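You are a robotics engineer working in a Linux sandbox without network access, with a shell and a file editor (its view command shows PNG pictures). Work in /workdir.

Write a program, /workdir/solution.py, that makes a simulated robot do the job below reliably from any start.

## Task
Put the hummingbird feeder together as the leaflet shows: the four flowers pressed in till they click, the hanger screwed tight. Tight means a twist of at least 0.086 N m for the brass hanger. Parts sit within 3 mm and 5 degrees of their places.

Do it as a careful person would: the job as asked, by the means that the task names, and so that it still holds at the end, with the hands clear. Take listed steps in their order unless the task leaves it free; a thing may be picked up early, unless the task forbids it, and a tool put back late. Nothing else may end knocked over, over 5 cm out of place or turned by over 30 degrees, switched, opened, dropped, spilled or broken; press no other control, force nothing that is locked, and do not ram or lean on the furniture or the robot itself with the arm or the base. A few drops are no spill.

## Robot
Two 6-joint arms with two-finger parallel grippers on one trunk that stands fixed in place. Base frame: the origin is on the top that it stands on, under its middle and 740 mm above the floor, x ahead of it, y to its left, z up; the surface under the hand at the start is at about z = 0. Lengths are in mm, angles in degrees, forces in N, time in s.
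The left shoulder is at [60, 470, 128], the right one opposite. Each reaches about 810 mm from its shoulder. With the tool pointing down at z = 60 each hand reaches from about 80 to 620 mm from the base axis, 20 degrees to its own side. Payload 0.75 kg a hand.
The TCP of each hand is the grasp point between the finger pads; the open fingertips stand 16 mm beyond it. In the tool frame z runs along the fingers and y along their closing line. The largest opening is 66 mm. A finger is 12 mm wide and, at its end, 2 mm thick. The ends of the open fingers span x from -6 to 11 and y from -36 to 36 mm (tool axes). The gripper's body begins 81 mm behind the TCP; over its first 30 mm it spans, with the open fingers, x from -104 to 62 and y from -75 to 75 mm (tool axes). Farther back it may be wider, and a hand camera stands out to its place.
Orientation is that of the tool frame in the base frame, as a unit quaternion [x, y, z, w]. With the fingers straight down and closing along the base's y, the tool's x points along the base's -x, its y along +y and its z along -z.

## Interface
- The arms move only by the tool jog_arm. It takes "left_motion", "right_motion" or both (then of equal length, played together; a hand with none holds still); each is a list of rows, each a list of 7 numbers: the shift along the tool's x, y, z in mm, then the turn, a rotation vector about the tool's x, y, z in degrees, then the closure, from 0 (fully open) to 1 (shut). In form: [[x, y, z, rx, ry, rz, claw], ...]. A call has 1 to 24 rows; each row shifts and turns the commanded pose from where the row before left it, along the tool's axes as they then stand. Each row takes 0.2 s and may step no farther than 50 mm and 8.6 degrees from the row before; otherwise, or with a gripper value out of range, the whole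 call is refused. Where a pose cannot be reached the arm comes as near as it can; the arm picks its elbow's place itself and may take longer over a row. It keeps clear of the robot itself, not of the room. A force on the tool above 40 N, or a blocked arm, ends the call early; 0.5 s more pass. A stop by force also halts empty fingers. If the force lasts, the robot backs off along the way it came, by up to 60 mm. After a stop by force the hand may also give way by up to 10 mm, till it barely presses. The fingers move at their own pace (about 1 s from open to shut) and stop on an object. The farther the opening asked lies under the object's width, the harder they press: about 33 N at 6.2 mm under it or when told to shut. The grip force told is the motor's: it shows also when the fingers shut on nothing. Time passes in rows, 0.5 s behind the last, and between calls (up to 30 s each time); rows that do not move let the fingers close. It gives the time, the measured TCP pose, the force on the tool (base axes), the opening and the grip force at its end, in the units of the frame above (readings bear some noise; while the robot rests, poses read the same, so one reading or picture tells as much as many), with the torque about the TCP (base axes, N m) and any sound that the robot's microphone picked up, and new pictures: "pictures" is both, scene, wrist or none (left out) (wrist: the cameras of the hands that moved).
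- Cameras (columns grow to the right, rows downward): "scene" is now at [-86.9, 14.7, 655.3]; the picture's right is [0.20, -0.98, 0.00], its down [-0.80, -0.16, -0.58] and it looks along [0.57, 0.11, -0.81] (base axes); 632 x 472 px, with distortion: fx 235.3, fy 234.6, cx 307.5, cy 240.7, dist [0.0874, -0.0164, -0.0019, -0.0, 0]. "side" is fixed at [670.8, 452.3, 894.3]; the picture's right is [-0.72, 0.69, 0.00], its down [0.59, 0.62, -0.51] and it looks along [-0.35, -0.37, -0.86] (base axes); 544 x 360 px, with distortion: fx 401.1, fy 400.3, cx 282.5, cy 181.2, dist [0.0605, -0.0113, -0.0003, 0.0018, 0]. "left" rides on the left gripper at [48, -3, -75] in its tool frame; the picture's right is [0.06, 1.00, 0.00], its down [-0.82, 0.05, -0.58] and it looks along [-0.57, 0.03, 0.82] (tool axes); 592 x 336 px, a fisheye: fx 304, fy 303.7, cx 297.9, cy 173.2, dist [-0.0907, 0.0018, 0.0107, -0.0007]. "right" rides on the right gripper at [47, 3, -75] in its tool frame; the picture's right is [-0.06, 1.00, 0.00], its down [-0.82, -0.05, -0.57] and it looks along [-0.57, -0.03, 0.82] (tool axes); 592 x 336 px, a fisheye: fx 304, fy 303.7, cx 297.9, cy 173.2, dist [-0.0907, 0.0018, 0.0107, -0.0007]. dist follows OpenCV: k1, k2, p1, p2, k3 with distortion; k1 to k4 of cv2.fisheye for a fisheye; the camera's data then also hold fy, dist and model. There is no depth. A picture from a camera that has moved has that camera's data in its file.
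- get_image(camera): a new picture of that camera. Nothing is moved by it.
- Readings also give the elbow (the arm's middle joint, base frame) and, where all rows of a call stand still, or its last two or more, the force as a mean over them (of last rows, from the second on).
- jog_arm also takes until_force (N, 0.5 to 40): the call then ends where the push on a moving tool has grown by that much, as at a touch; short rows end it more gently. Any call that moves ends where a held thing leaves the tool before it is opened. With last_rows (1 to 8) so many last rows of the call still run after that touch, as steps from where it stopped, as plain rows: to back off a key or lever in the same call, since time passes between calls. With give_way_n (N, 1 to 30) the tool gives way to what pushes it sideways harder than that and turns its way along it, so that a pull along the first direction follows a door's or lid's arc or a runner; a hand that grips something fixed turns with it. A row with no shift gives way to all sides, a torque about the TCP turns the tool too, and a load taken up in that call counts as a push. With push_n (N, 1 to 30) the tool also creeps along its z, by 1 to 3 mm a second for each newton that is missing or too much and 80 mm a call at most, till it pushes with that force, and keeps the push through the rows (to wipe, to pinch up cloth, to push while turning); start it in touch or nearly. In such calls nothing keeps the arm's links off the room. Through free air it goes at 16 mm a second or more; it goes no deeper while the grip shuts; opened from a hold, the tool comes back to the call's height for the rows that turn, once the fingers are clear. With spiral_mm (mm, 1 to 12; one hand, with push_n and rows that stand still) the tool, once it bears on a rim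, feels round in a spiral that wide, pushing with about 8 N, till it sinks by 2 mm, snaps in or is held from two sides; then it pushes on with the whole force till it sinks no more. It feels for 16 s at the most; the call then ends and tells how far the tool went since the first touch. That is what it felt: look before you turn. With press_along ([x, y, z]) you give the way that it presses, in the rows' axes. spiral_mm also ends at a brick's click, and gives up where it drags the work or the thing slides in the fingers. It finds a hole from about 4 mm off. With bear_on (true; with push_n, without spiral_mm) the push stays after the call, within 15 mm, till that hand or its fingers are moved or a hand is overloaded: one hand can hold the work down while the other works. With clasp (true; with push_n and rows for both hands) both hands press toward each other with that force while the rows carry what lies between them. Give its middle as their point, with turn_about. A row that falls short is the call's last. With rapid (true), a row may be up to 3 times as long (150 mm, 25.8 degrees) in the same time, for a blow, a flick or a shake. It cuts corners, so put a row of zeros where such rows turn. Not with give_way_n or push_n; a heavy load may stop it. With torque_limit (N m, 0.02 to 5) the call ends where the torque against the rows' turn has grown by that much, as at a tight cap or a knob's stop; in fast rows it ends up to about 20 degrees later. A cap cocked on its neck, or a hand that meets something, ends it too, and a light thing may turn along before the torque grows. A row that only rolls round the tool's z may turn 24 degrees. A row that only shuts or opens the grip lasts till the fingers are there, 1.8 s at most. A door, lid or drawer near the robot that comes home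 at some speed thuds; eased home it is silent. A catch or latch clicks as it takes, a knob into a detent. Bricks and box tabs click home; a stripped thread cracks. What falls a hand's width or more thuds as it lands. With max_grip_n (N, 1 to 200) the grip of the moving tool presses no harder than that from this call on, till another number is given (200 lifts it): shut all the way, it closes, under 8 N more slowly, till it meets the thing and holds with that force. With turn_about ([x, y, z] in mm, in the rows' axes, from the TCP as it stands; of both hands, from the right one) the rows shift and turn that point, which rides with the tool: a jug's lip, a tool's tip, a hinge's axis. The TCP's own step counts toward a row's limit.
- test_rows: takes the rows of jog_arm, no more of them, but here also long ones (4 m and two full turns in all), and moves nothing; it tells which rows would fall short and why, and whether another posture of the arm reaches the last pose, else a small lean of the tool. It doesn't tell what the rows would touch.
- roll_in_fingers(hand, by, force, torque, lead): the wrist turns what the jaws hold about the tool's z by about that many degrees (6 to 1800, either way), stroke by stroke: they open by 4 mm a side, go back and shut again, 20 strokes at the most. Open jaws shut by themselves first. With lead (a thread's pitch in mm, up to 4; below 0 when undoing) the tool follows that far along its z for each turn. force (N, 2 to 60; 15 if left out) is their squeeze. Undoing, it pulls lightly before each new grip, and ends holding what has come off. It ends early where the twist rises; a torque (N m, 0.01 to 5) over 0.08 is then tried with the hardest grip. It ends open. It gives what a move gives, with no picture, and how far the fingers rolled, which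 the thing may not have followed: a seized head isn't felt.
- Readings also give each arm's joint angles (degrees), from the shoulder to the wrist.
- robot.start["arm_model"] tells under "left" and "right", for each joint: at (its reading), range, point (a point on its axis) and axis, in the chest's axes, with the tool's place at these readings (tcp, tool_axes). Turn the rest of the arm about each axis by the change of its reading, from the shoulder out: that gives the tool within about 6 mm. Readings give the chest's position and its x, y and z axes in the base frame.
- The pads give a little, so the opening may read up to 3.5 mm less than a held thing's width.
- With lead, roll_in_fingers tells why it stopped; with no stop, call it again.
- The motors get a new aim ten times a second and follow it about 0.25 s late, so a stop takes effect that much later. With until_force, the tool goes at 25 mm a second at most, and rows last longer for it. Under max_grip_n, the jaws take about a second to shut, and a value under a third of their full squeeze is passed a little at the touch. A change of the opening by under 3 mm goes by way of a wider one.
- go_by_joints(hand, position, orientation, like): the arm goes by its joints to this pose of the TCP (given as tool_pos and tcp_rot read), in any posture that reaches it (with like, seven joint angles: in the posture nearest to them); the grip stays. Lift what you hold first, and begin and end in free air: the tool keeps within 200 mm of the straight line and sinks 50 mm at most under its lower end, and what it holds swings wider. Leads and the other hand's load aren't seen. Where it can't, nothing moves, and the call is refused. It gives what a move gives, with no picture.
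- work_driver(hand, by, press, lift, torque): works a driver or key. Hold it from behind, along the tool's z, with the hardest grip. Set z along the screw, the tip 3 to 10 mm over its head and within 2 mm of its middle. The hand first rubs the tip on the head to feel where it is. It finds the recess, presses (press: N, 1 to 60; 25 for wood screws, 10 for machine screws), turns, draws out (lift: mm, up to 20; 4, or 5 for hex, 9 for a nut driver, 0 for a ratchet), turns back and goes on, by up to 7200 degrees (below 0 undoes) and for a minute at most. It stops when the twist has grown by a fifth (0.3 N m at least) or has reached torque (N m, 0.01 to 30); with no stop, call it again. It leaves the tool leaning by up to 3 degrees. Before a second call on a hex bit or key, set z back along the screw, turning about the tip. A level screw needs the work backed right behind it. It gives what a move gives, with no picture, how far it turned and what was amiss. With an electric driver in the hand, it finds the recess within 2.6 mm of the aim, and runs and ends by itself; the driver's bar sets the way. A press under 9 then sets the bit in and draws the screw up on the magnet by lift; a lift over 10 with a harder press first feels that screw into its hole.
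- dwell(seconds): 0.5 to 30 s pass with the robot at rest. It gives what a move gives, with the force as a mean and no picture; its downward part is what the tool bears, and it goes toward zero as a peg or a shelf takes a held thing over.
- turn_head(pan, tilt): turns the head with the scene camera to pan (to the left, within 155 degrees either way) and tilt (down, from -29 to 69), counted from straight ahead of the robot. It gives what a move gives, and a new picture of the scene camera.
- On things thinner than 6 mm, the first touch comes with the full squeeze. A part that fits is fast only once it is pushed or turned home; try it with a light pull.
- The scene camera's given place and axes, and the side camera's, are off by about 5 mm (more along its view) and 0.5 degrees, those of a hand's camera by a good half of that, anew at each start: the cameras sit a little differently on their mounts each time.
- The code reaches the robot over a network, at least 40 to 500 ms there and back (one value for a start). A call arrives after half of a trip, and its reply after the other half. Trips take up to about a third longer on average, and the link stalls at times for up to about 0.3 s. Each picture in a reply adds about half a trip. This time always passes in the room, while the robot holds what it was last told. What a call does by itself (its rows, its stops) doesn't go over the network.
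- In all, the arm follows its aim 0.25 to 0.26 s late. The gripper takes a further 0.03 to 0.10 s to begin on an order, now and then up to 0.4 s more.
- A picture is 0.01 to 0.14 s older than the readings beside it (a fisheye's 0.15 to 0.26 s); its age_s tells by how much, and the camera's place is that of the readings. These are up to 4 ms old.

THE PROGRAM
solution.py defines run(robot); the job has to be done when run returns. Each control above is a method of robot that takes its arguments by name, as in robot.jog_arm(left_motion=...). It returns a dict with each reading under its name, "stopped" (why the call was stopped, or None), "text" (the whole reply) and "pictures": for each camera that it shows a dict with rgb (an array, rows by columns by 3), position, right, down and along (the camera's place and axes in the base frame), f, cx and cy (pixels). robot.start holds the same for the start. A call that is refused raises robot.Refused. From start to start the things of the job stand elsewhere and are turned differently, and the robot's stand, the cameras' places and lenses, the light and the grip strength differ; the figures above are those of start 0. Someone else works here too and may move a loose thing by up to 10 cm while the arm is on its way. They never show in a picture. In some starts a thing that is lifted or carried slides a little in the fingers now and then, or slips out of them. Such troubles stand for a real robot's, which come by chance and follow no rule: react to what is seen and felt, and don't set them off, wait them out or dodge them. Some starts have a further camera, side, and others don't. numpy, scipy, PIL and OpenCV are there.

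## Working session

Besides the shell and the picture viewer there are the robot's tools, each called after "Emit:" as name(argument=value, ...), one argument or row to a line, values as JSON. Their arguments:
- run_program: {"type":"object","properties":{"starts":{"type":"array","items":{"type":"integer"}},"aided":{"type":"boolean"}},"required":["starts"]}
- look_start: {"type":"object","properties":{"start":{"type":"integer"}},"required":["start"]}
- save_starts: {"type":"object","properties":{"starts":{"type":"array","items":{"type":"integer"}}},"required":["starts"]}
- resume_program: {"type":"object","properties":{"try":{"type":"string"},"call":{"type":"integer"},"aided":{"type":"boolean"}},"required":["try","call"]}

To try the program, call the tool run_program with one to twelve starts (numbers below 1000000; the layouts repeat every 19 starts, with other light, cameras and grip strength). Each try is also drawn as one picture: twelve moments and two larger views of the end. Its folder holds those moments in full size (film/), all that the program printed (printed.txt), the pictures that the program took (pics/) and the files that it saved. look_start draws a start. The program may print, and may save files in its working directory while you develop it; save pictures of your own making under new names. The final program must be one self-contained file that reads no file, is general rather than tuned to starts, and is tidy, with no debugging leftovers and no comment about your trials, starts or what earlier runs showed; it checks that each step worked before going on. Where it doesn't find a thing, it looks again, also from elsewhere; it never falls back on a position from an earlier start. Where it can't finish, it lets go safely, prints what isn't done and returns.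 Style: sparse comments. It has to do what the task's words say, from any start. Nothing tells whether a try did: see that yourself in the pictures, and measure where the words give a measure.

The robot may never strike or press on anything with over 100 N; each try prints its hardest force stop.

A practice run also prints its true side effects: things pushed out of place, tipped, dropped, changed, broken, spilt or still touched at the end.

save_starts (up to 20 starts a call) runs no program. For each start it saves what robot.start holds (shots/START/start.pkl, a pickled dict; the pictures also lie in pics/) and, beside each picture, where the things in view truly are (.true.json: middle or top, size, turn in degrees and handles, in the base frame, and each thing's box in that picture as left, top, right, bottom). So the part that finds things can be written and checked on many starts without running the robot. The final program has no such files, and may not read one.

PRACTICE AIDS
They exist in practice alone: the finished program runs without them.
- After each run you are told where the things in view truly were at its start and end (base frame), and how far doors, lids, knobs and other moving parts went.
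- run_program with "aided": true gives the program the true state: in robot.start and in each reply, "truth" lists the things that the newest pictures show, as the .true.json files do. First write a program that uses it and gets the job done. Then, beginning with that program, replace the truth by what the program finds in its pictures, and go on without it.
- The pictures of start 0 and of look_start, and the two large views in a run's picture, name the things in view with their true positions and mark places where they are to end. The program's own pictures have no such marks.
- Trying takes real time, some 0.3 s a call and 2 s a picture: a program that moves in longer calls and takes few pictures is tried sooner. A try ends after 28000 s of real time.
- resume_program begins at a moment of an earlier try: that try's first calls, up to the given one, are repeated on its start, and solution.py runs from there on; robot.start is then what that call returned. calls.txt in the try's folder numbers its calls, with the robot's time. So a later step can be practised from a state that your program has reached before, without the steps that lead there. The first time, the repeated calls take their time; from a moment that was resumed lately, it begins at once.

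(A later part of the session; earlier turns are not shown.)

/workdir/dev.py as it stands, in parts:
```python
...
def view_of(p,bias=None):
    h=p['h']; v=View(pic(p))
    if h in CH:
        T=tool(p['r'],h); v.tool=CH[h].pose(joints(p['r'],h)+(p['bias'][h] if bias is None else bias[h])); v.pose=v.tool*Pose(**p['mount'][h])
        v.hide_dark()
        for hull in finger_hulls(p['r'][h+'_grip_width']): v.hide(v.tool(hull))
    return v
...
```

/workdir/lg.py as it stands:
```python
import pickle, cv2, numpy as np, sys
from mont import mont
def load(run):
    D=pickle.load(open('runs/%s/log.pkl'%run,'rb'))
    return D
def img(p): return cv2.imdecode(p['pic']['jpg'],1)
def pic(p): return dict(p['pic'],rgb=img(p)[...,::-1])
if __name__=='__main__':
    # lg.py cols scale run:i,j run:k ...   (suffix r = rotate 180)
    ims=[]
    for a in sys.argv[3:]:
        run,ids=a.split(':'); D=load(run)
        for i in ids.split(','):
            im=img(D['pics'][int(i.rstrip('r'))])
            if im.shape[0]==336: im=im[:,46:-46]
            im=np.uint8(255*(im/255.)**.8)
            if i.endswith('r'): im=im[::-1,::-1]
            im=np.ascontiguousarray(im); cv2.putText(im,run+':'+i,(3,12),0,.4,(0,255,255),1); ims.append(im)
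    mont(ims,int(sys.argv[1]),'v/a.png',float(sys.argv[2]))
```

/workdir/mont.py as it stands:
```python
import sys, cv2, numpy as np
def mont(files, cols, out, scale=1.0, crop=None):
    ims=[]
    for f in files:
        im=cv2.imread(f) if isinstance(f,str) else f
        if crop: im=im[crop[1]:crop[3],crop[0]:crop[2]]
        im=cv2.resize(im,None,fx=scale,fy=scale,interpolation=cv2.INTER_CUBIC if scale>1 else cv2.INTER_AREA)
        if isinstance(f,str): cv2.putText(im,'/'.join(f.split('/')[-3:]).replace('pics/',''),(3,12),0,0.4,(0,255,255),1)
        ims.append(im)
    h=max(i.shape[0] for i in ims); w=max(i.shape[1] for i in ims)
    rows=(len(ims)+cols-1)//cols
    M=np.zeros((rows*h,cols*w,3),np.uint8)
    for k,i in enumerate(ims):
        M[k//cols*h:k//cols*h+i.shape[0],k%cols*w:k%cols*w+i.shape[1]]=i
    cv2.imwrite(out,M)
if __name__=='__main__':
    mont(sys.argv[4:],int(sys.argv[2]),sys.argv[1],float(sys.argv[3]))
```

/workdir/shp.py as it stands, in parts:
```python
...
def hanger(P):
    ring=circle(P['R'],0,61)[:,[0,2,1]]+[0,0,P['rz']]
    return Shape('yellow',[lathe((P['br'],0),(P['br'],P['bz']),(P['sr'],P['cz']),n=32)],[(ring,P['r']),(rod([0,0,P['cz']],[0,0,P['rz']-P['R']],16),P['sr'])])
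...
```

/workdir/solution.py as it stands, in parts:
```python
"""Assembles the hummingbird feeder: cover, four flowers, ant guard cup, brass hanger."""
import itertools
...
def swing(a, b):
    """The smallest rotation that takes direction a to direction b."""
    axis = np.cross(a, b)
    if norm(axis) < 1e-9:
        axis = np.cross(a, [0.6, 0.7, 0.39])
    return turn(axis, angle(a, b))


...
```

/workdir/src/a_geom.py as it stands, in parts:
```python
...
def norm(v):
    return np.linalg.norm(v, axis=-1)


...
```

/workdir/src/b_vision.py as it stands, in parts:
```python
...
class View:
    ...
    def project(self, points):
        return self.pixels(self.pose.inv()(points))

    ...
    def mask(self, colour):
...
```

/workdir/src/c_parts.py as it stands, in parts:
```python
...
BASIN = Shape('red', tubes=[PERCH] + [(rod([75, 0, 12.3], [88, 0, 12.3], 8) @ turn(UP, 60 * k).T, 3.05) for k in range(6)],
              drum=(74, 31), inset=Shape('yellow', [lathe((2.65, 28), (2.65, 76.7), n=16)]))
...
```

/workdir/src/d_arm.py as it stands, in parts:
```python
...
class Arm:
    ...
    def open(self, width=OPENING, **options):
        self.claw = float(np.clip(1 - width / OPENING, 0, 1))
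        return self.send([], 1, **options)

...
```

Emit:
run_program(
  starts=[19,21,22,23,24,26,29,31,32,34,35,37],
  aided=true,
)

```text
start 19: the program ran to its end; ended at 66 s after 44 calls; force stops 0; side effects: none; picture: runs/012_start19/film.png
truly, at the start (base frame, mm): feeder basin middle [440.0, 10.0, 39.0], turned 91.0 degrees; feeder cover middle [533.0, 336.0, 14.0], turned -132.0 degrees; ant guard cup middle [230.0, 251.0, 11.0], turned 48.0 degrees; brass hanger middle [263.0, -154.0, 42.0], turned -116.0 degrees; feeder flower middle [495.0, -237.0, 12.0], turned -26.0 degrees; feeder flower middle [479.0, -129.0, 12.0], turned 141.0 degrees; feeder flower middle [270.0, 10.0, 12.0], turned -39.0 degrees; feeder flower middle [238.0, -267.0, 12.0], turned 150.0 degrees; drying board middle [370.0, -280.0, 14.0], turned -90.0 degrees; feeder leaflet middle [651.0, -5.0, 133.0], turned -90.0 degrees
truly, at the end (base frame, mm): feeder basin middle [440.0, 10.0, 39.0], turned 91.0 degrees; feeder cover middle [533.0, 336.0, 14.0], turned -132.0 degrees; ant guard cup middle [230.0, 251.0, 11.0], turned 48.0 degrees; brass hanger middle [263.0, -154.0, 42.0], turned -116.0 degrees; feeder flower middle [495.0, -237.0, 12.0], turned -26.0 degrees; feeder flower middle [479.0, -129.0, 12.0], turned 141.0 degrees; feeder flower middle [270.0, 10.0, 12.0], turned -39.0 degrees; feeder flower middle [238.0, -267.0, 12.0], turned 150.0 degrees; drying board middle [370.0, -280.0, 14.0], turned -90.0 degrees

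start 21: the program ran to its end; ended at 61 s after 44 calls; force stops 0; side effects: none; picture: runs/012_start21/film.png
truly, at the start (base frame, mm): feeder basin middle [402.0, 85.0, 39.0], turned -21.0 degrees; feeder cover middle [413.0, 483.0, 14.0], turned 17.0 degrees; ant guard cup middle [376.0, 285.0, 11.0], turned -107.0 degrees; brass hanger middle [400.0, -278.0, 58.0], turned 50.0 degrees; feeder flower middle [248.0, -258.0, 12.0], turned -168.0 degrees; feeder flower middle [496.0, -118.0, 12.0], turned 142.0 degrees; feeder flower middle [253.0, -342.0, 12.0], turned 149.0 degrees; feeder flower middle [211.0, -93.0, 12.0], turned 151.0 degrees; drying board middle [370.0, -180.0, 14.0], turned -90.0 degrees; feeder leaflet middle [675.0, 286.0, 133.0], turned -93.0 degrees
truly, at the end (base frame, mm): feeder basin middle [402.0, 85.0, 39.0], turned -21.0 degrees; feeder cover middle [413.0, 483.0, 14.0], turned 17.0 degrees; ant guard cup middle [376.0, 285.0, 11.0], turned -107.0 degrees; brass hanger middle [400.0, -278.0, 58.0], turned 50.0 degrees; feeder flower middle [248.0, -258.0, 12.0], turned -168.0 degrees; feeder flower middle [496.0, -118.0, 12.0], turned 142.0 degrees; feeder flower middle [253.0, -342.0, 12.0], turned 149.0 degrees; feeder flower middle [211.0, -93.0, 12.0], turned 151.0 degrees; drying board middle [370.0, -180.0, 14.0], turned -90.0 degrees; feeder leaflet middle [675.0, 286.0, 133.0], turned -93.0 degrees

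start 22: the program ran to its end; ended at 62 s after 44 calls; force stops 0; side effects: none; picture: runs/012_start22/film.png
truly, at the start (base frame, mm): feeder basin middle [412.0, 108.0, 39.0], turned 106.0 degrees; feeder cover middle [366.0, 336.0, 14.0], turned -11.0 degrees; ant guard cup middle [229.0, 131.0, 11.0], turned -50.0 degrees; brass hanger middle [492.0, -130.0, 58.0], turned -130.0 degrees; feeder flower middle [176.0, -215.0, 12.0], turned -58.0 degrees; feeder flower middle [481.0, -51.0, 12.0], turned 12.0 degrees; feeder flower middle [196.0, 10.0, 12.0], turned 7.0 degrees; feeder flower middle [249.0, 30.0, 12.0], turned -80.0 degrees; drying board middle [429.0, -213.0, 14.0], turned -112.0 degrees; feeder leaflet middle [679.0, 279.0, 133.0], turned -86.0 degrees
truly, at the end (base frame, mm): feeder basin middle [365.0, 44.0, 39.0], turned 105.0 degrees; feeder cover middle [366.0, 336.0, 14.0], turned -11.0 degrees; ant guard cup middle [229.0, 131.0, 11.0], turned -50.0 degrees; brass hanger middle [492.0, -130.0, 58.0], turned -130.0 degrees; feeder flower middle [176.0, -215.0, 12.0], turned -58.0 degrees; feeder flower middle [481.0, -51.0, 12.0], turned 12.0 degrees; feeder flower middle [196.0, 10.0, 12.0], turned 7.0 degrees; feeder flower middle [249.0, 30.0, 12.0], turned -80.0 degrees; drying board middle [429.0, -213.0, 14.0], turned -112.0 degrees; feeder leaflet middle [679.0, 279.0, 133.0], turned -86.0 degrees

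start 23: the program ran to its end; ended at 63 s after 44 calls; force stops 0; side effects: none; picture: runs/012_start23/film.png
truly, at the start (base frame, mm): feeder basin middle [379.0, 40.0, 39.0], turned -40.0 degrees; feeder cover middle [366.0, 303.0, 14.0], turned -106.0 degrees; ant guard cup middle [195.0, 213.0, 11.0], turned -179.0 degrees; brass hanger middle [321.0, -431.0, 7.0], turned -8.0 degrees; feeder flower middle [200.0, -162.0, 12.0], turned 3.0 degrees; feeder flower middle [488.0, -372.0, 12.0], turned -152.0 degrees; feeder flower middle [174.0, -216.0, 12.0], turned -8.0 degrees; feeder flower middle [458.0, -152.0, 12.0], turned 34.0 degrees; drying board middle [351.0, -271.0, 14.0], turned -89.0 degrees
truly, at the end (base frame, mm): feeder basin middle [379.0, 40.0, 39.0], turned -40.0 degrees; feeder cover middle [366.0, 303.0, 14.0], turned -106.0 degrees; ant guard cup middle [195.0, 213.0, 11.0], turned -179.0 degrees; brass hanger middle [321.0, -431.0, 7.0], turned -8.0 degrees; feeder flower middle [200.0, -162.0, 12.0], turned 3.0 degrees; feeder flower middle [488.0, -372.0, 12.0], turned -152.0 degrees; feeder flower middle [174.0, -216.0, 12.0], turned -8.0 degrees; feeder flower middle [458.0, -152.0, 12.0], turned 34.0 degrees; drying board middle [351.0, -271.0, 14.0], turned -89.0 degrees

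start 24: the program ran to its end; ended at 56 s after 44 calls; force stops 0; side effects: none; picture: runs/012_start24/film.png
truly, at the start (base frame, mm): feeder basin middle [372.0, 87.0, 39.0], turned 138.0 degrees; feeder cover middle [456.0, 388.0, 14.0], turned -61.0 degrees; ant guard cup middle [256.0, 344.0, 11.0], turned 160.0 degrees; brass hanger middle [382.0, -141.0, 58.0], turned 88.0 degrees; feeder flower middle [460.0, -356.0, 12.0], turned -163.0 degrees; feeder flower middle [238.0, -177.0, 12.0], turned 126.0 degrees; feeder flower middle [503.0, -161.0, 12.0], turned 90.0 degrees; feeder flower middle [499.0, -267.0, 12.0], turned -137.0 degrees; drying board middle [352.0, -197.0, 14.0], turned -95.0 degrees; feeder leaflet middle [692.0, 228.0, 133.0], turned -94.0 degrees
truly, at the end (base frame, mm): feeder basin middle [372.0, 87.0, 39.0], turned 138.0 degrees; feeder cover middle [456.0, 388.0, 14.0], turned -61.0 degrees; ant guard cup middle [256.0, 344.0, 11.0], turned 160.0 degrees; brass hanger middle [382.0, -141.0, 58.0], turned 88.0 degrees; feeder flower middle [460.0, -356.0, 12.0], turned -163.0 degrees; feeder flower middle [238.0, -177.0, 12.0], turned 126.0 degrees; feeder flower middle [503.0, -161.0, 12.0], turned 90.0 degrees; feeder flower middle [499.0, -267.0, 12.0], turned -137.0 degrees; drying board middle [352.0, -197.0, 14.0], turned -95.0 degrees

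start 26: the program ran to its end; ended at 70 s after 44 calls; force stops 0; side effects: none; picture: runs/012_start26/film.png
truly, at the start (base frame, mm): feeder basin middle [218.0, 49.0, 39.0], turned -102.0 degrees; feeder cover middle [316.0, 280.0, 14.0], turned -101.0 degrees; ant guard cup middle [143.0, 259.0, 11.0], turned 160.0 degrees; brass hanger middle [237.0, -204.0, 58.0], turned 92.0 degrees; feeder flower middle [547.0, -119.0, 12.0], turned 24.0 degrees; feeder flower middle [409.0, -61.0, 12.0], turned 84.0 degrees; feeder flower middle [240.0, -125.0, 12.0], turned 91.0 degrees; feeder flower middle [384.0, 0.0, 12.0], turned 168.0 degrees; drying board middle [283.0, -272.0, 14.0], turned -90.0 degrees; feeder leaflet middle [584.0, 268.0, 133.0], turned -86.0 degrees
truly, at the end (base frame, mm): feeder basin middle [218.0, 49.0, 39.0], turned -102.0 degrees; feeder cover middle [316.0, 280.0, 14.0], turned -101.0 degrees; ant guard cup middle [143.0, 259.0, 11.0], turned 160.0 degrees; brass hanger middle [237.0, -204.0, 58.0], turned 92.0 degrees; feeder flower middle [547.0, -119.0, 12.0], turned 24.0 degrees; feeder flower middle [409.0, -61.0, 12.0], turned 84.0 degrees; feeder flower middle [240.0, -125.0, 12.0], turned 91.0 degrees; feeder flower middle [384.0, 0.0, 12.0], turned 168.0 degrees; drying board middle [283.0, -272.0, 14.0], turned -90.0 degrees; feeder leaflet middle [584.0, 268.0, 133.0], turned -86.0 degrees

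start 29: the program ran to its end; ended at 71 s after 44 calls; force stops 0; side effects: none; picture: runs/012_start29/film.png
truly, at the start (base frame, mm): feeder basin middle [364.0, 141.0, 39.0], turned 79.0 degrees; feeder cover middle [356.0, 435.0, 14.0], turned 165.0 degrees; ant guard cup middle [107.0, 106.0, 11.0], turned -176.0 degrees; brass hanger middle [265.0, -272.0, 42.0], turned 140.0 degrees; feeder flower middle [466.0, -219.0, 12.0], turned -164.0 degrees; feeder flower middle [279.0, -37.0, 12.0], turned -86.0 degrees; feeder flower middle [491.0, -27.0, 12.0], turned 52.0 degrees; feeder flower middle [291.0, -66.0, 11.0], turned 11.0 degrees; drying board middle [370.0, -180.0, 14.0], turned -90.0 degrees; feeder leaflet middle [679.0, 297.0, 133.0], turned -88.0 degrees
truly, at the end (base frame, mm): feeder basin middle [364.0, 141.0, 39.0], turned 79.0 degrees; feeder cover middle [356.0, 435.0, 14.0], turned 165.0 degrees; ant guard cup middle [107.0, 106.0, 11.0], turned -176.0 degrees; brass hanger middle [265.0, -272.0, 42.0], turned 140.0 degrees; feeder flower middle [466.0, -219.0, 12.0], turned -164.0 degrees; feeder flower middle [279.0, -37.0, 12.0], turned -86.0 degrees; feeder flower middle [491.0, -27.0, 12.0], turned 52.0 degrees; feeder flower middle [291.0, -66.0, 11.0], turned 11.0 degrees; drying board middle [370.0, -180.0, 14.0], turned -90.0 degrees; feeder leaflet middle [679.0, 297.0, 133.0], turned -88.0 degrees

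start 31: the program ran to its end; ended at 59 s after 44 calls; force stops 0; side effects: none; picture: runs/012_start31/film.png
truly, at the start (base frame, mm): feeder basin middle [188.0, 85.0, 39.0], turned -94.0 degrees; feeder cover middle [296.0, 356.0, 14.0], turned 4.0 degrees; ant guard cup middle [158.0, 284.0, 11.0], turned -44.0 degrees; brass hanger middle [189.0, -114.0, 58.0], turned -100.0 degrees; feeder flower middle [305.0, -188.0, 12.0], turned 166.0 degrees; feeder flower middle [423.0, -194.0, 12.0], turned -106.0 degrees; feeder flower middle [356.0, 9.0, 12.0], turned 140.0 degrees; feeder flower middle [137.0, -300.0, 12.0], turned -11.0 degrees; feeder leaflet middle [532.0, 138.0, 133.0], turned -88.0 degrees; drying board middle [188.0, -184.0, 14.0], turned -92.0 degrees
truly, at the end (base frame, mm): feeder basin middle [188.0, 85.0, 39.0], turned -94.0 degrees; feeder cover middle [296.0, 356.0, 14.0], turned 4.0 degrees; ant guard cup middle [158.0, 284.0, 11.0], turned -44.0 degrees; brass hanger middle [189.0, -114.0, 58.0], turned -100.0 degrees; feeder flower middle [305.0, -188.0, 12.0], turned 166.0 degrees; feeder flower middle [423.0, -194.0, 12.0], turned -106.0 degrees; feeder flower middle [356.0, 9.0, 12.0], turned 140.0 degrees; feeder flower middle [137.0, -300.0, 12.0], turned -11.0 degrees; drying board middle [188.0, -184.0, 14.0], turned -92.0 degrees; feeder leaflet middle [532.0, 138.0, 133.0], turned -88.0 degrees

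start 32: the program ran to its end; ended at 56 s after 44 calls; force stops 0; side effects: none; picture: runs/012_start32/film.png
truly, at the start (base frame, mm): feeder basin middle [313.0, 139.0, 39.0], turned 23.0 degrees; feeder cover middle [491.0, 415.0, 14.0], turned -10.0 degrees; ant guard cup middle [211.0, 311.0, 11.0], turned 120.0 degrees; brass hanger middle [408.0, -320.0, 42.0], turned 164.0 degrees; feeder flower middle [251.0, -240.0, 12.0], turned -22.0 degrees; feeder flower middle [516.0, -50.0, 12.0], turned -75.0 degrees; feeder flower middle [301.0, -316.0, 11.0], turned 151.0 degrees; feeder flower middle [537.0, 72.0, 12.0], turned -102.0 degrees; drying board middle [370.0, -180.0, 14.0], turned -90.0 degrees; feeder leaflet middle [712.0, 185.0, 133.0], turned -90.0 degrees
truly, at the end (base frame, mm): feeder basin middle [313.0, 139.0, 39.0], turned 23.0 degrees; feeder cover middle [491.0, 415.0, 14.0], turned -10.0 degrees; ant guard cup middle [211.0, 311.0, 11.0], turned 120.0 degrees; brass hanger middle [408.0, -320.0, 42.0], turned 164.0 degrees; feeder flower middle [251.0, -240.0, 12.0], turned -22.0 degrees; feeder flower middle [516.0, -50.0, 12.0], turned -75.0 degrees; feeder flower middle [301.0, -316.0, 11.0], turned 151.0 degrees; feeder flower middle [537.0, 72.0, 12.0], turned -102.0 degrees; drying board middle [370.0, -180.0, 14.0], turned -90.0 degrees

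start 34: the program ran to its end; ended at 62 s after 44 calls; force stops 0; side effects: none; picture: runs/012_start34/film.png
truly, at the start (base frame, mm): feeder basin middle [422.0, 172.0, 39.0], turned 172.0 degrees; feeder cover middle [256.0, 422.0, 14.0], turned 160.0 degrees; ant guard cup middle [160.0, 174.0, 11.0], turned -150.0 degrees; brass hanger middle [235.0, -156.0, 42.0], turned -8.0 degrees; feeder flower middle [555.0, -47.0, 11.0], turned 31.0 degrees; feeder flower middle [305.0, -54.0, 12.0], turned 5.0 degrees; feeder flower middle [442.0, -315.0, 12.0], turned 79.0 degrees; feeder flower middle [211.0, -212.0, 12.0], turned 140.0 degrees; drying board middle [466.0, -121.0, 14.0], turned -85.0 degrees; feeder leaflet middle [672.0, 231.0, 133.0], turned -91.0 degrees
truly, at the end (base frame, mm): feeder basin middle [422.0, 172.0, 39.0], turned 172.0 degrees; feeder cover middle [256.0, 422.0, 14.0], turned 160.0 degrees; ant guard cup middle [160.0, 174.0, 11.0], turned -150.0 degrees; brass hanger middle [235.0, -156.0, 42.0], turned -8.0 degrees; feeder flower middle [555.0, -47.0, 11.0], turned 31.0 degrees; feeder flower middle [305.0, -54.0, 12.0], turned 5.0 degrees; feeder flower middle [442.0, -315.0, 12.0], turned 79.0 degrees; feeder flower middle [211.0, -212.0, 12.0], turned 140.0 degrees; drying board middle [466.0, -121.0, 14.0], turned -85.0 degrees

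start 35: the program ran to its end; ended at 61 s after 44 calls; force stops 0; side effects: none; picture: runs/012_start35/film.png
truly, at the start (base frame, mm): feeder basin middle [270.0, 27.0, 39.0], turned -166.0 degrees; feeder cover middle [366.0, 266.0, 14.0], turned 25.0 degrees; ant guard cup middle [195.0, 350.0, 11.0], turned -38.0 degrees; brass hanger middle [204.0, -259.0, 7.0], turned 124.0 degrees; feeder flower middle [521.0, -313.0, 12.0], turned -24.0 degrees; feeder flower middle [114.0, -92.0, 12.0], turned -85.0 degrees; feeder flower middle [504.0, -111.0, 12.0], turned -17.0 degrees; feeder flower middle [383.0, -393.0, 12.0], turned -28.0 degrees; drying board middle [320.0, -230.0, 14.0], turned -90.0 degrees; feeder leaflet middle [666.0, 159.0, 133.0], turned -91.0 degrees
truly, at the end (base frame, mm): feeder basin middle [270.0, 27.0, 39.0], turned -166.0 degrees; feeder cover middle [366.0, 266.0, 14.0], turned 25.0 degrees; ant guard cup middle [195.0, 350.0, 11.0], turned -38.0 degrees; brass hanger middle [204.0, -259.0, 7.0], turned 124.0 degrees; feeder flower middle [521.0, -313.0, 12.0], turned -24.0 degrees; feeder flower middle [114.0, -92.0, 12.0], turned -85.0 degrees; feeder flower middle [504.0, -111.0, 12.0], turned -17.0 degrees; feeder flower middle [383.0, -393.0, 12.0], turned -28.0 degrees; drying board middle [320.0, -230.0, 14.0], turned -90.0 degrees

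start 37: the program ran to its end; ended at 59 s after 44 calls; force stops 0; side effects: none; picture: runs/012_start37/film.png
truly, at the start (base frame, mm): feeder basin middle [269.0, -67.0, 39.0], turned 87.0 degrees; feeder cover middle [311.0, 308.0, 14.0], turned 20.0 degrees; ant guard cup middle [34.0, 245.0, 11.0], turned 120.0 degrees; brass hanger middle [86.0, -261.0, 42.0], turned -109.0 degrees; feeder flower middle [290.0, -525.0, 12.0], turned 124.0 degrees; feeder flower middle [364.0, -371.0, 12.0], turned -20.0 degrees; feeder flower middle [127.0, -329.0, 12.0], turned 104.0 degrees; feeder flower middle [420.0, -307.0, 12.0], turned -126.0 degrees; drying board middle [220.0, -330.0, 14.0], turned -90.0 degrees; canning jar middle [570.0, 800.0, 59.0], turned -101.0 degrees
truly, at the end (base frame, mm): feeder basin middle [269.0, -67.0, 39.0], turned 87.0 degrees; feeder cover middle [311.0, 308.0, 14.0], turned 20.0 degrees; ant guard cup middle [34.0, 245.0, 11.0], turned 120.0 degrees; brass hanger middle [86.0, -261.0, 42.0], turned -109.0 degrees; feeder flower middle [290.0, -525.0, 12.0], turned 124.0 degrees; feeder flower middle [364.0, -371.0, 12.0], turned -20.0 degrees; feeder flower middle [127.0, -329.0, 12.0], turned 104.0 degrees; feeder flower middle [420.0, -307.0, 12.0], turned -126.0 degrees; drying board middle [220.0, -330.0, 14.0], turned -90.0 degrees
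```

```bash
cd /workdir
python3 - <<'E'
from dev import *
ims=[]
for s in (19,21,31,34,35,37):
    D=load('012_start%d'%s); p=[p for p in D['pics'] if p['tag']=='scene'][0]
    im=img(p)[60:400,60:570]; ims.append(np.uint8(255*(im/255.)**.75))
mont(ims,3,'v/a.png',1.0)
E
```

```text
(no output)
```

View /workdir/v/a.png

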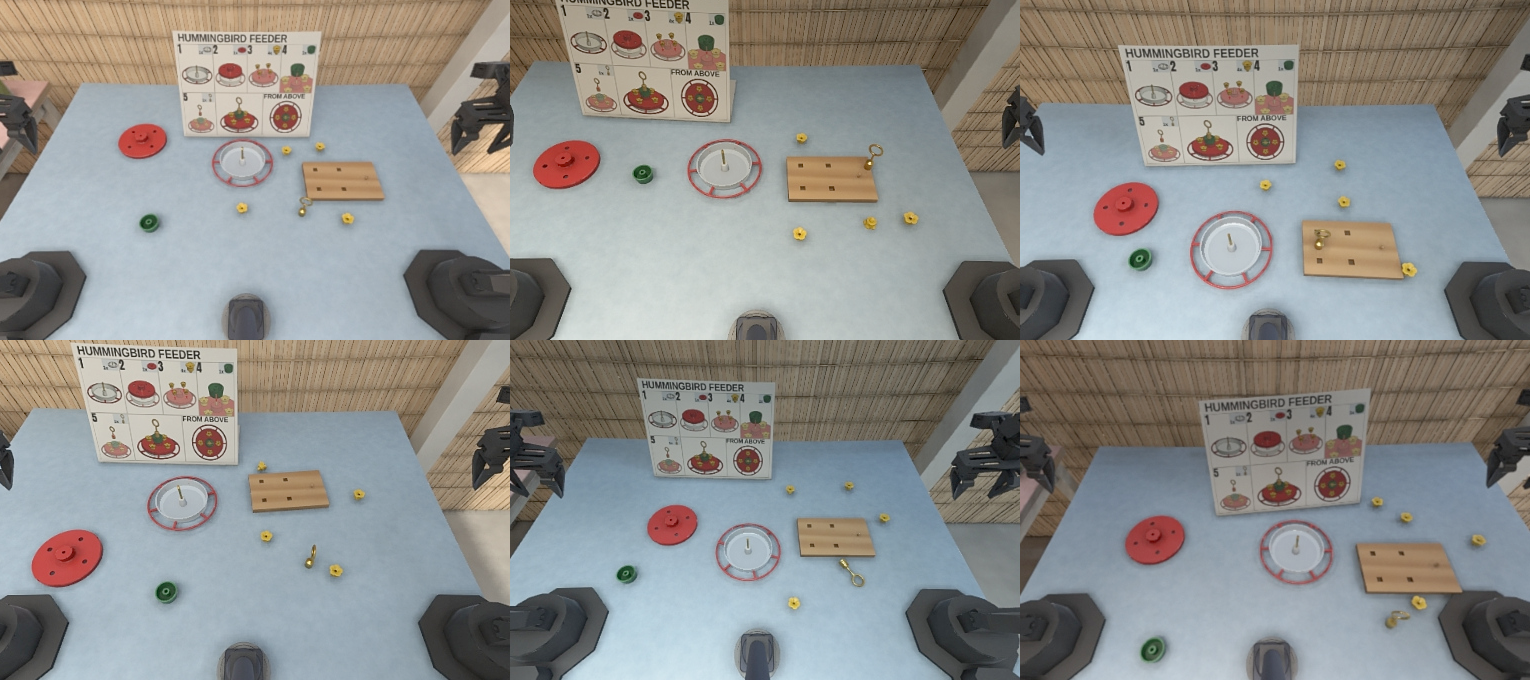

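```bash
cd /workdir && python3 - <<'E'
from dev import *
ims=[]
for s in (19,21,22,23,24,26,29,31,32,34,35,37):
    D=load('012_start%d'%s); p=[p for p in D['pics'] if p['tag']=='hanger'][-1]
    v=view_of(p); t=[t for t in p['truth'] if 'hanger' in t['name']][0]
    c=v.project(np.array(t['centre'])); 
    im=cv2.getRectSubPix(img(p),(130,150),tuple(map(float,c))); m=cv2.getRectSubPix(v.mask('yellow')*255,(130,150),tuple(map(float,c)))
    im=np.uint8(255*(im/255.)**.8); ims.append(np.vstack([im,cv2.cvtColor(m,8)[::2,::2].repeat(2,1)]))
for s,k in ((21,0),(24,1),(29,3),(32,2),(34,0),(31,3)):
    D=load('012_start%d'%s); P=[p for p in D['pics'] if p['tag']=='flower']; p=P[2*k+1]
    v=view_of(p); ts=[t for t in p['truth'] if 'flower' in t['name']]; t=min(ts,key=lambda t:norm(v.project(np.array(t['centre']))-[298,120]))
    c=v.project(np.array(t['centre'])); im=cv2.getRectSubPix(img(p),(65,75),tuple(map(float,c))); m=cv2.getRectSubPix(v.mask('yellow')*255,(65,75),tuple(map(float,c)))
    im=cv2.resize(np.uint8(255*(im/255.)**.8),None,fx=2,fy=2,interpolation=cv2.INTER_CUBIC); ims.append(np.vstack([im,cv2.cvtColor(m,8).repeat(2,1)]))
mont(ims,9,'v/a.png',1.25)
E
```

```text
(no output)
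```

View /workdir/v/a.png

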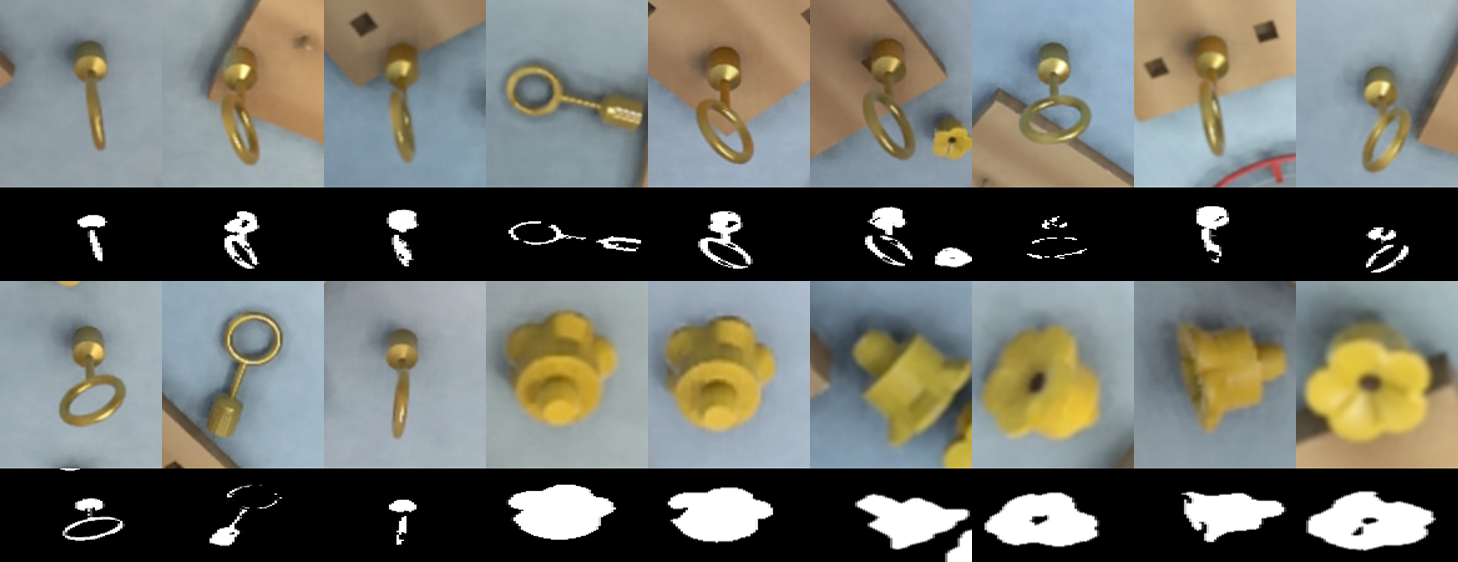

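```bash
cd /workdir && mkdir -p old && cp -r src old/src1 && cat > src/a_geom.py <<'E'
"""Assembles the hummingbird feeder: cover, four flowers, ant guard cup, brass hanger."""
import copy

import cv2
import numpy as np
from scipy import ndimage
from scipy.spatial.transform import Rotation

EX, EY, UP = np.eye(3)
LEVEL = EX + EY
SKEW = np.cross(np.eye(3), np.eye(3)[:, None]).reshape(3, 9)


# ---------------------------------------------------------------- geometry

def norm(v):
    return np.sqrt(np.square(v).sum(axis=-1))


def unit(v):
    return np.asarray(v, float) / (norm(v)[..., None] + 1e-30)


def apply(R, v):
    return (R @ np.asarray(v, float)[..., None])[..., 0]


def transpose(R):
    return np.swapaxes(R, -1, -2)


def turn(axis, degrees):
    K = (unit(axis) @ SKEW).reshape(np.shape(axis)[:-1] + (3, 3))
    a = np.radians(degrees)[..., None, None]
    return np.eye(3) + np.sin(a) * K + (1 - np.cos(a)) * (K @ K)


def exp(rotvec):
    return turn(rotvec, np.degrees(norm(rotvec)))


def log(R):
    return Rotation.from_matrix(np.array(R)).as_rotvec()


def angle(a, b):
    return np.degrees(np.arccos(np.clip((unit(a) * unit(b)).sum(axis=-1), -1, 1)))


def swing(a, b):
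    """The smallest rotation that takes direction a to direction b."""
    return turn(np.cross(a, unit(b) + [1e-9, 2e-9, 0]), angle(a, b))


def heading(v):
    return np.degrees(np.arctan2(v[..., 1], v[..., 0]))


def wrap(degrees, period=360):
    return (degrees + period / 2) % period - period / 2


def combinations(*values):
    return [grid.ravel() for grid in np.meshgrid(*values, indexing='ij')]


class Pose:
    """A rigid pose, or a batch of them."""

    def __init__(self, p=(0, 0, 0), R=np.eye(3)):
        self.p, self.R = np.asarray(p, float), np.asarray(R, float)
        if self.p.shape[:-1] != self.R.shape[:-2]:
            batch = np.broadcast_shapes(self.p.shape[:-1], self.R.shape[:-2])
            self.p, self.R = np.broadcast_to(self.p, batch + (3,)), np.broadcast_to(self.R, batch + (3, 3))

    def __len__(self):
        return len(self.p)

    def __getitem__(self, index):
        return Pose(self.p[index], self.R[index])

    def __mul__(self, other):
        return Pose(apply(self.R, other.p) + self.p, self.R @ other.R)

    def __call__(self, points):
        points = np.asarray(points, float)
        return points @ transpose(self.R) + (self.p[..., None, :] if points.ndim > 1 else self.p)

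    def inv(self):
        return Pose(-apply(transpose(self.R), self.p), transpose(self.R))

    def shifted(self, by):
        return Pose(self.p + by, self.R)

    def backed(self, by):
        return self.shifted(-by * self.axis)

    def error_to(self, other):
        return np.concatenate([other.p - self.p, log(other.R @ transpose(self.R))], axis=-1)

    def moved(self, step):
        return Pose(self.p + step[:3], exp(step[3:]) @ self.R)

    @property
    def axis(self):
        return self.R[..., 2]

    @property
    def yaw(self):
        return heading(self.R[..., 0])

    @property
    def tilt(self):
        return angle(self.axis, UP)


def upright(p, yaw):
    return Pose(p, turn(UP, yaw))


def circle(r, z=0.0, n=48):
    a = np.arange(n) * 2 * np.pi / n
    return np.c_[r * np.cos(a), r * np.sin(a), np.full(n, z)]


def lathe(*profile, n=48):
    return np.vstack([circle(r, z, n) for r, z in profile])


def rod(a, b, n):
    return np.linspace(np.array(a, float), np.array(b, float), n)


def lattice(xs, ys, zs):
    return np.stack(combinations(xs, ys, zs), axis=-1).astype(float)
E
python3 - <<'E'
import pickle, numpy as np
D=pickle.load(open('runs/012_start19/log.pkl','rb'))
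p=D['pics'][5]; print({k:v for k,v in p['pic'].items() if k!='jpg'}); print(p['r']['left_tool_pos'],p['r']['left_tcp_rot'])
exec(open('src/a_geom.py').read())
print(turn(UP,90)@EX, turn(EY,[0,90])@UP, swing(UP,-UP)@UP, swing(EX,EY)@EX)
E
cat shp.py | head -60
```

```text
{'position': array([400.6, 375.1, 225.5]), 'right': array([0.1859, 0.9826, 0.0063]), 'down': array([ 0.6544, -0.1285,  0.7452]), 'along': array([ 0.7329, -0.1343, -0.6669]), 'f': 304.0, 'cx': 297.9, 'cy': 173.2, 'fy': 303.7, 'dist': array([-0.0907,  0.0018,  0.0107, -0.0007]), 'model': 'fisheye', 'age_s': 0.175}
[461.7, 363.3, 162.4] [0.122, 0.986, -0.005, 0.114]
[1.11022302e-16 1.00000000e+00 0.00000000e+00] [[0.00000000e+00 0.00000000e+00 1.00000000e+00]
 [1.00000000e+00 0.00000000e+00 1.11022302e-16]] [ 5.47678698e-17  1.09535740e-16 -1.00000000e+00] [1.11022302e-16 1.00000000e+00 0.00000000e+00]
exec(open('src/a_geom.py').read()); exec(open('src/b_vision.py').read())
import pickle, json, glob
np.set_printoptions(precision=2,suppress=True,linewidth=200)
def flower(P):
    pet=Pose([P['pr'],0,P['pz']],turn(EY,-P['pt']))(np.vstack([circle(1,0,32)*[P['pa'],P['pb'],0]+[0,0,z] for z in (-P['th'],P['th'])]))
    return Shape('yellow',[lathe((P['tip'],0),(P['sr'],P['sz']),(P['sr'],P['bz']),n=24),lathe((P['br'],P['bz']),(P['br2'],P['bt']),n=32)]+[pet@turn(UP,72*k).T for k in range(5)],rims=[(0,0,P['ez'],P['er'],-1,0)])
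PF=dict(pr=7.96,pz=21,pt=17.4,pa=6.2,pb=6.78,th=.69,tip=3,sr=4.56,sz=3,bz=8.3,br=9.6,br2=9.7,bt=19,ez=18.95,er=2.7)
def hanger(P):
    ring=circle(P['R'],0,61)[:,[0,2,1]]+[0,0,P['rz']]
    return Shape('yellow',[lathe((P['br'],0),(P['br'],P['bz']),(P['sr'],P['cz']),n=32)],[(ring,P['r']),(rod([0,0,P['cz']],[0,0,P['rz']-P['R']],16),P['sr'])])
PH=dict(R=14.75,r=2.25,rz=65,br=9,bz=20.2,cz=25.6,sr=2.06)
def cover(P):
    return Shape('red',[lathe((P['R0'],0),(P['R'],P['z1']),(P['R2'],P['z']),n=120),lathe((P['br'],P['z']),(P['br'],P['H']))],rims=[(0,0,P['H'],P['hr'],-1,0)]+[(*(P['pr']*level(90*k))[:2],P['z'],P['pd'],-1,P['th']) for k in range(4)])
PC=dict(R0=74.3,R=75,z1=8,R2=73.5,z=11.4,br=16.7,H=27.5,hr=3.58,pr=48,pd=5.45,th=.15)
def cup(P):
    return Shape('green',[lathe((P['R0'],0),(P['R'],P['H']))],rims=[(0,0,P['H'],P['Ri'],-1,0),(0,0,P['sz'],P['so'],1,0),(0,0,P['sz'],P['si'],-1,0)])
PU=dict(R0=20.7,R=24,H=22,Ri=20.94,sz=22,so=7.53,si=3.66)
def basin(P):
    return Shape('red',[],[(circle(P['R'],P['z'],200),P['r'])]+[(rod([P['s0'],0,P['z']],[P['R']-4,0,P['z']],8)@turn(UP,60*k).T,P['sr']) for k in range(6)],drum=(74,32),inset=Shape('yellow',[lathe((P['rr'],P['r0']),(P['rr'],78),n=16)]))
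PB=dict(R=92,r=2.45,z=13.4,s0=75,sr=3.05,rr=2.66,r0=29)
def dark_mask(v):
    m=((v.rgb.max(2)<.42*v.light)&(v.rgb.max(2)-v.rgb.min(2)<.16*v.light)).astype(np.uint8)
    m=cv2.morphologyEx(m,cv2.MORPH_OPEN,np.ones((3,3)))
    n,l=cv2.connectedComponents(m); keep=np.unique(l[-3]); keep=keep[keep>0]
    return cv2.dilate(np.isin(l,keep).astype(np.uint8)*255,np.ones((5,5)))
def draw(v,shape,pose,size=300,hidden=None,box=None):
    X,D,off=find_edges(v,shape,pose,2,3,v.hidden if hidden is None else hidden)
    uv=v.project(pose(shape.points)); lo=np.maximum(uv.min(0)-12,0); hi=np.minimum(uv.max(0)+12,v.rgb.shape[1::-1]); c=(lo+hi)/2; w=max(20,(hi-lo).max())
    if box: c,w=np.array(box[:2]),box[2]
    s=size/w; M=np.array([[s,0,size/2-s*c[0]],[0,s,size/2-s*c[1]]])
    im=cv2.warpAffine(v.rgb[...,::-1].astype(np.uint8),M,(size,size),flags=cv2.INTER_CUBIC)
    for p,o in zip(v.project(pose(X)),off):
        cv2.circle(im,tuple(np.int32((M@np.r_[p,1])*16)),14,(0,255,0) if abs(o)<1 else (255,0,255),-1,cv2.LINE_AA,4)
    return im
def calib(make,P,items,free,iters=5,**kw):
    from scipy.spatial import cKDTree
    P=dict(P); P0=dict(P)
    for it in range(iters):
        S=make(P); Sd=[make({**P,k:P[k]+.05}) for k in free]
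        A=np.zeros((len(free),)*2); b=np.zeros(len(free)); st=[]
        for x in items:
            v=x['v']; F=fit(v,S,x['pose'],reach=4,**kw); x['pose']=F.pose; x['fit']=F
            if not F.good(.5): continue
            st.append((F.share,F.spread))
            X,D,off=find_edges(v,S,F.pose,3,2,v.hidden); ok=np.isfinite(off); X,D,off=X[ok],D[ok],off[ok]
            e=(F.pose.inv()*v.pose).p; f=v.f[0]; ray=unit(X-e)
            def dist(Sx):
                Y,N=(np.vstack(z) for z in zip(*[q.edges(e,.7/f) for q in (Sx,Sx.inset) if q])); _,k=cKDTree(np.c_[unit(Y-e)*f,N*3]).query(np.c_[ray*f,D*3])
                return -(N[k]*ray).sum(1)*f if 0 else ((unit(Y[k]-e)-ray)*N[k]).sum(1)*f
            d0=dist(S); Js=np.clip(np.array([(dist(s)-d0)/.05 for s in Sd]).T,-6,6)
            Jp=np.c_[D,np.cross(X-S.middle,D)]*(f/norm(X-e))[:,None]
            w=1/(1+(off/.8)**2)**2
            pr=np.diag([1e-3]*3+[.25/np.radians(kw.get('tilt',6))**2]*2+[1])
            H=Jp.T@(Jp*w[:,None])+pr; C=Js.T@(Jp*w[:,None])
            A+=Js.T@(Js*w[:,None])-C@np.linalg.solve(H,C.T); b+=Js.T@(w*off)-C@np.linalg.solve(H,Jp.T@(w*off))
        d=np.linalg.solve(A+np.eye(len(free))*1.0,b)
        for k,x in zip(free,np.clip(d,-1.5,1.5)): P[k]=round(P[k]+x,2)
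        print(it,len(st),np.mean(st,0),{k:float(P[k]) for k in free})
    print('sigma',dict(zip(free,np.sqrt(np.diag(np.linalg.inv(A+1e-3*np.eye(len(free))))).round(2).tolist())))
    return P
```

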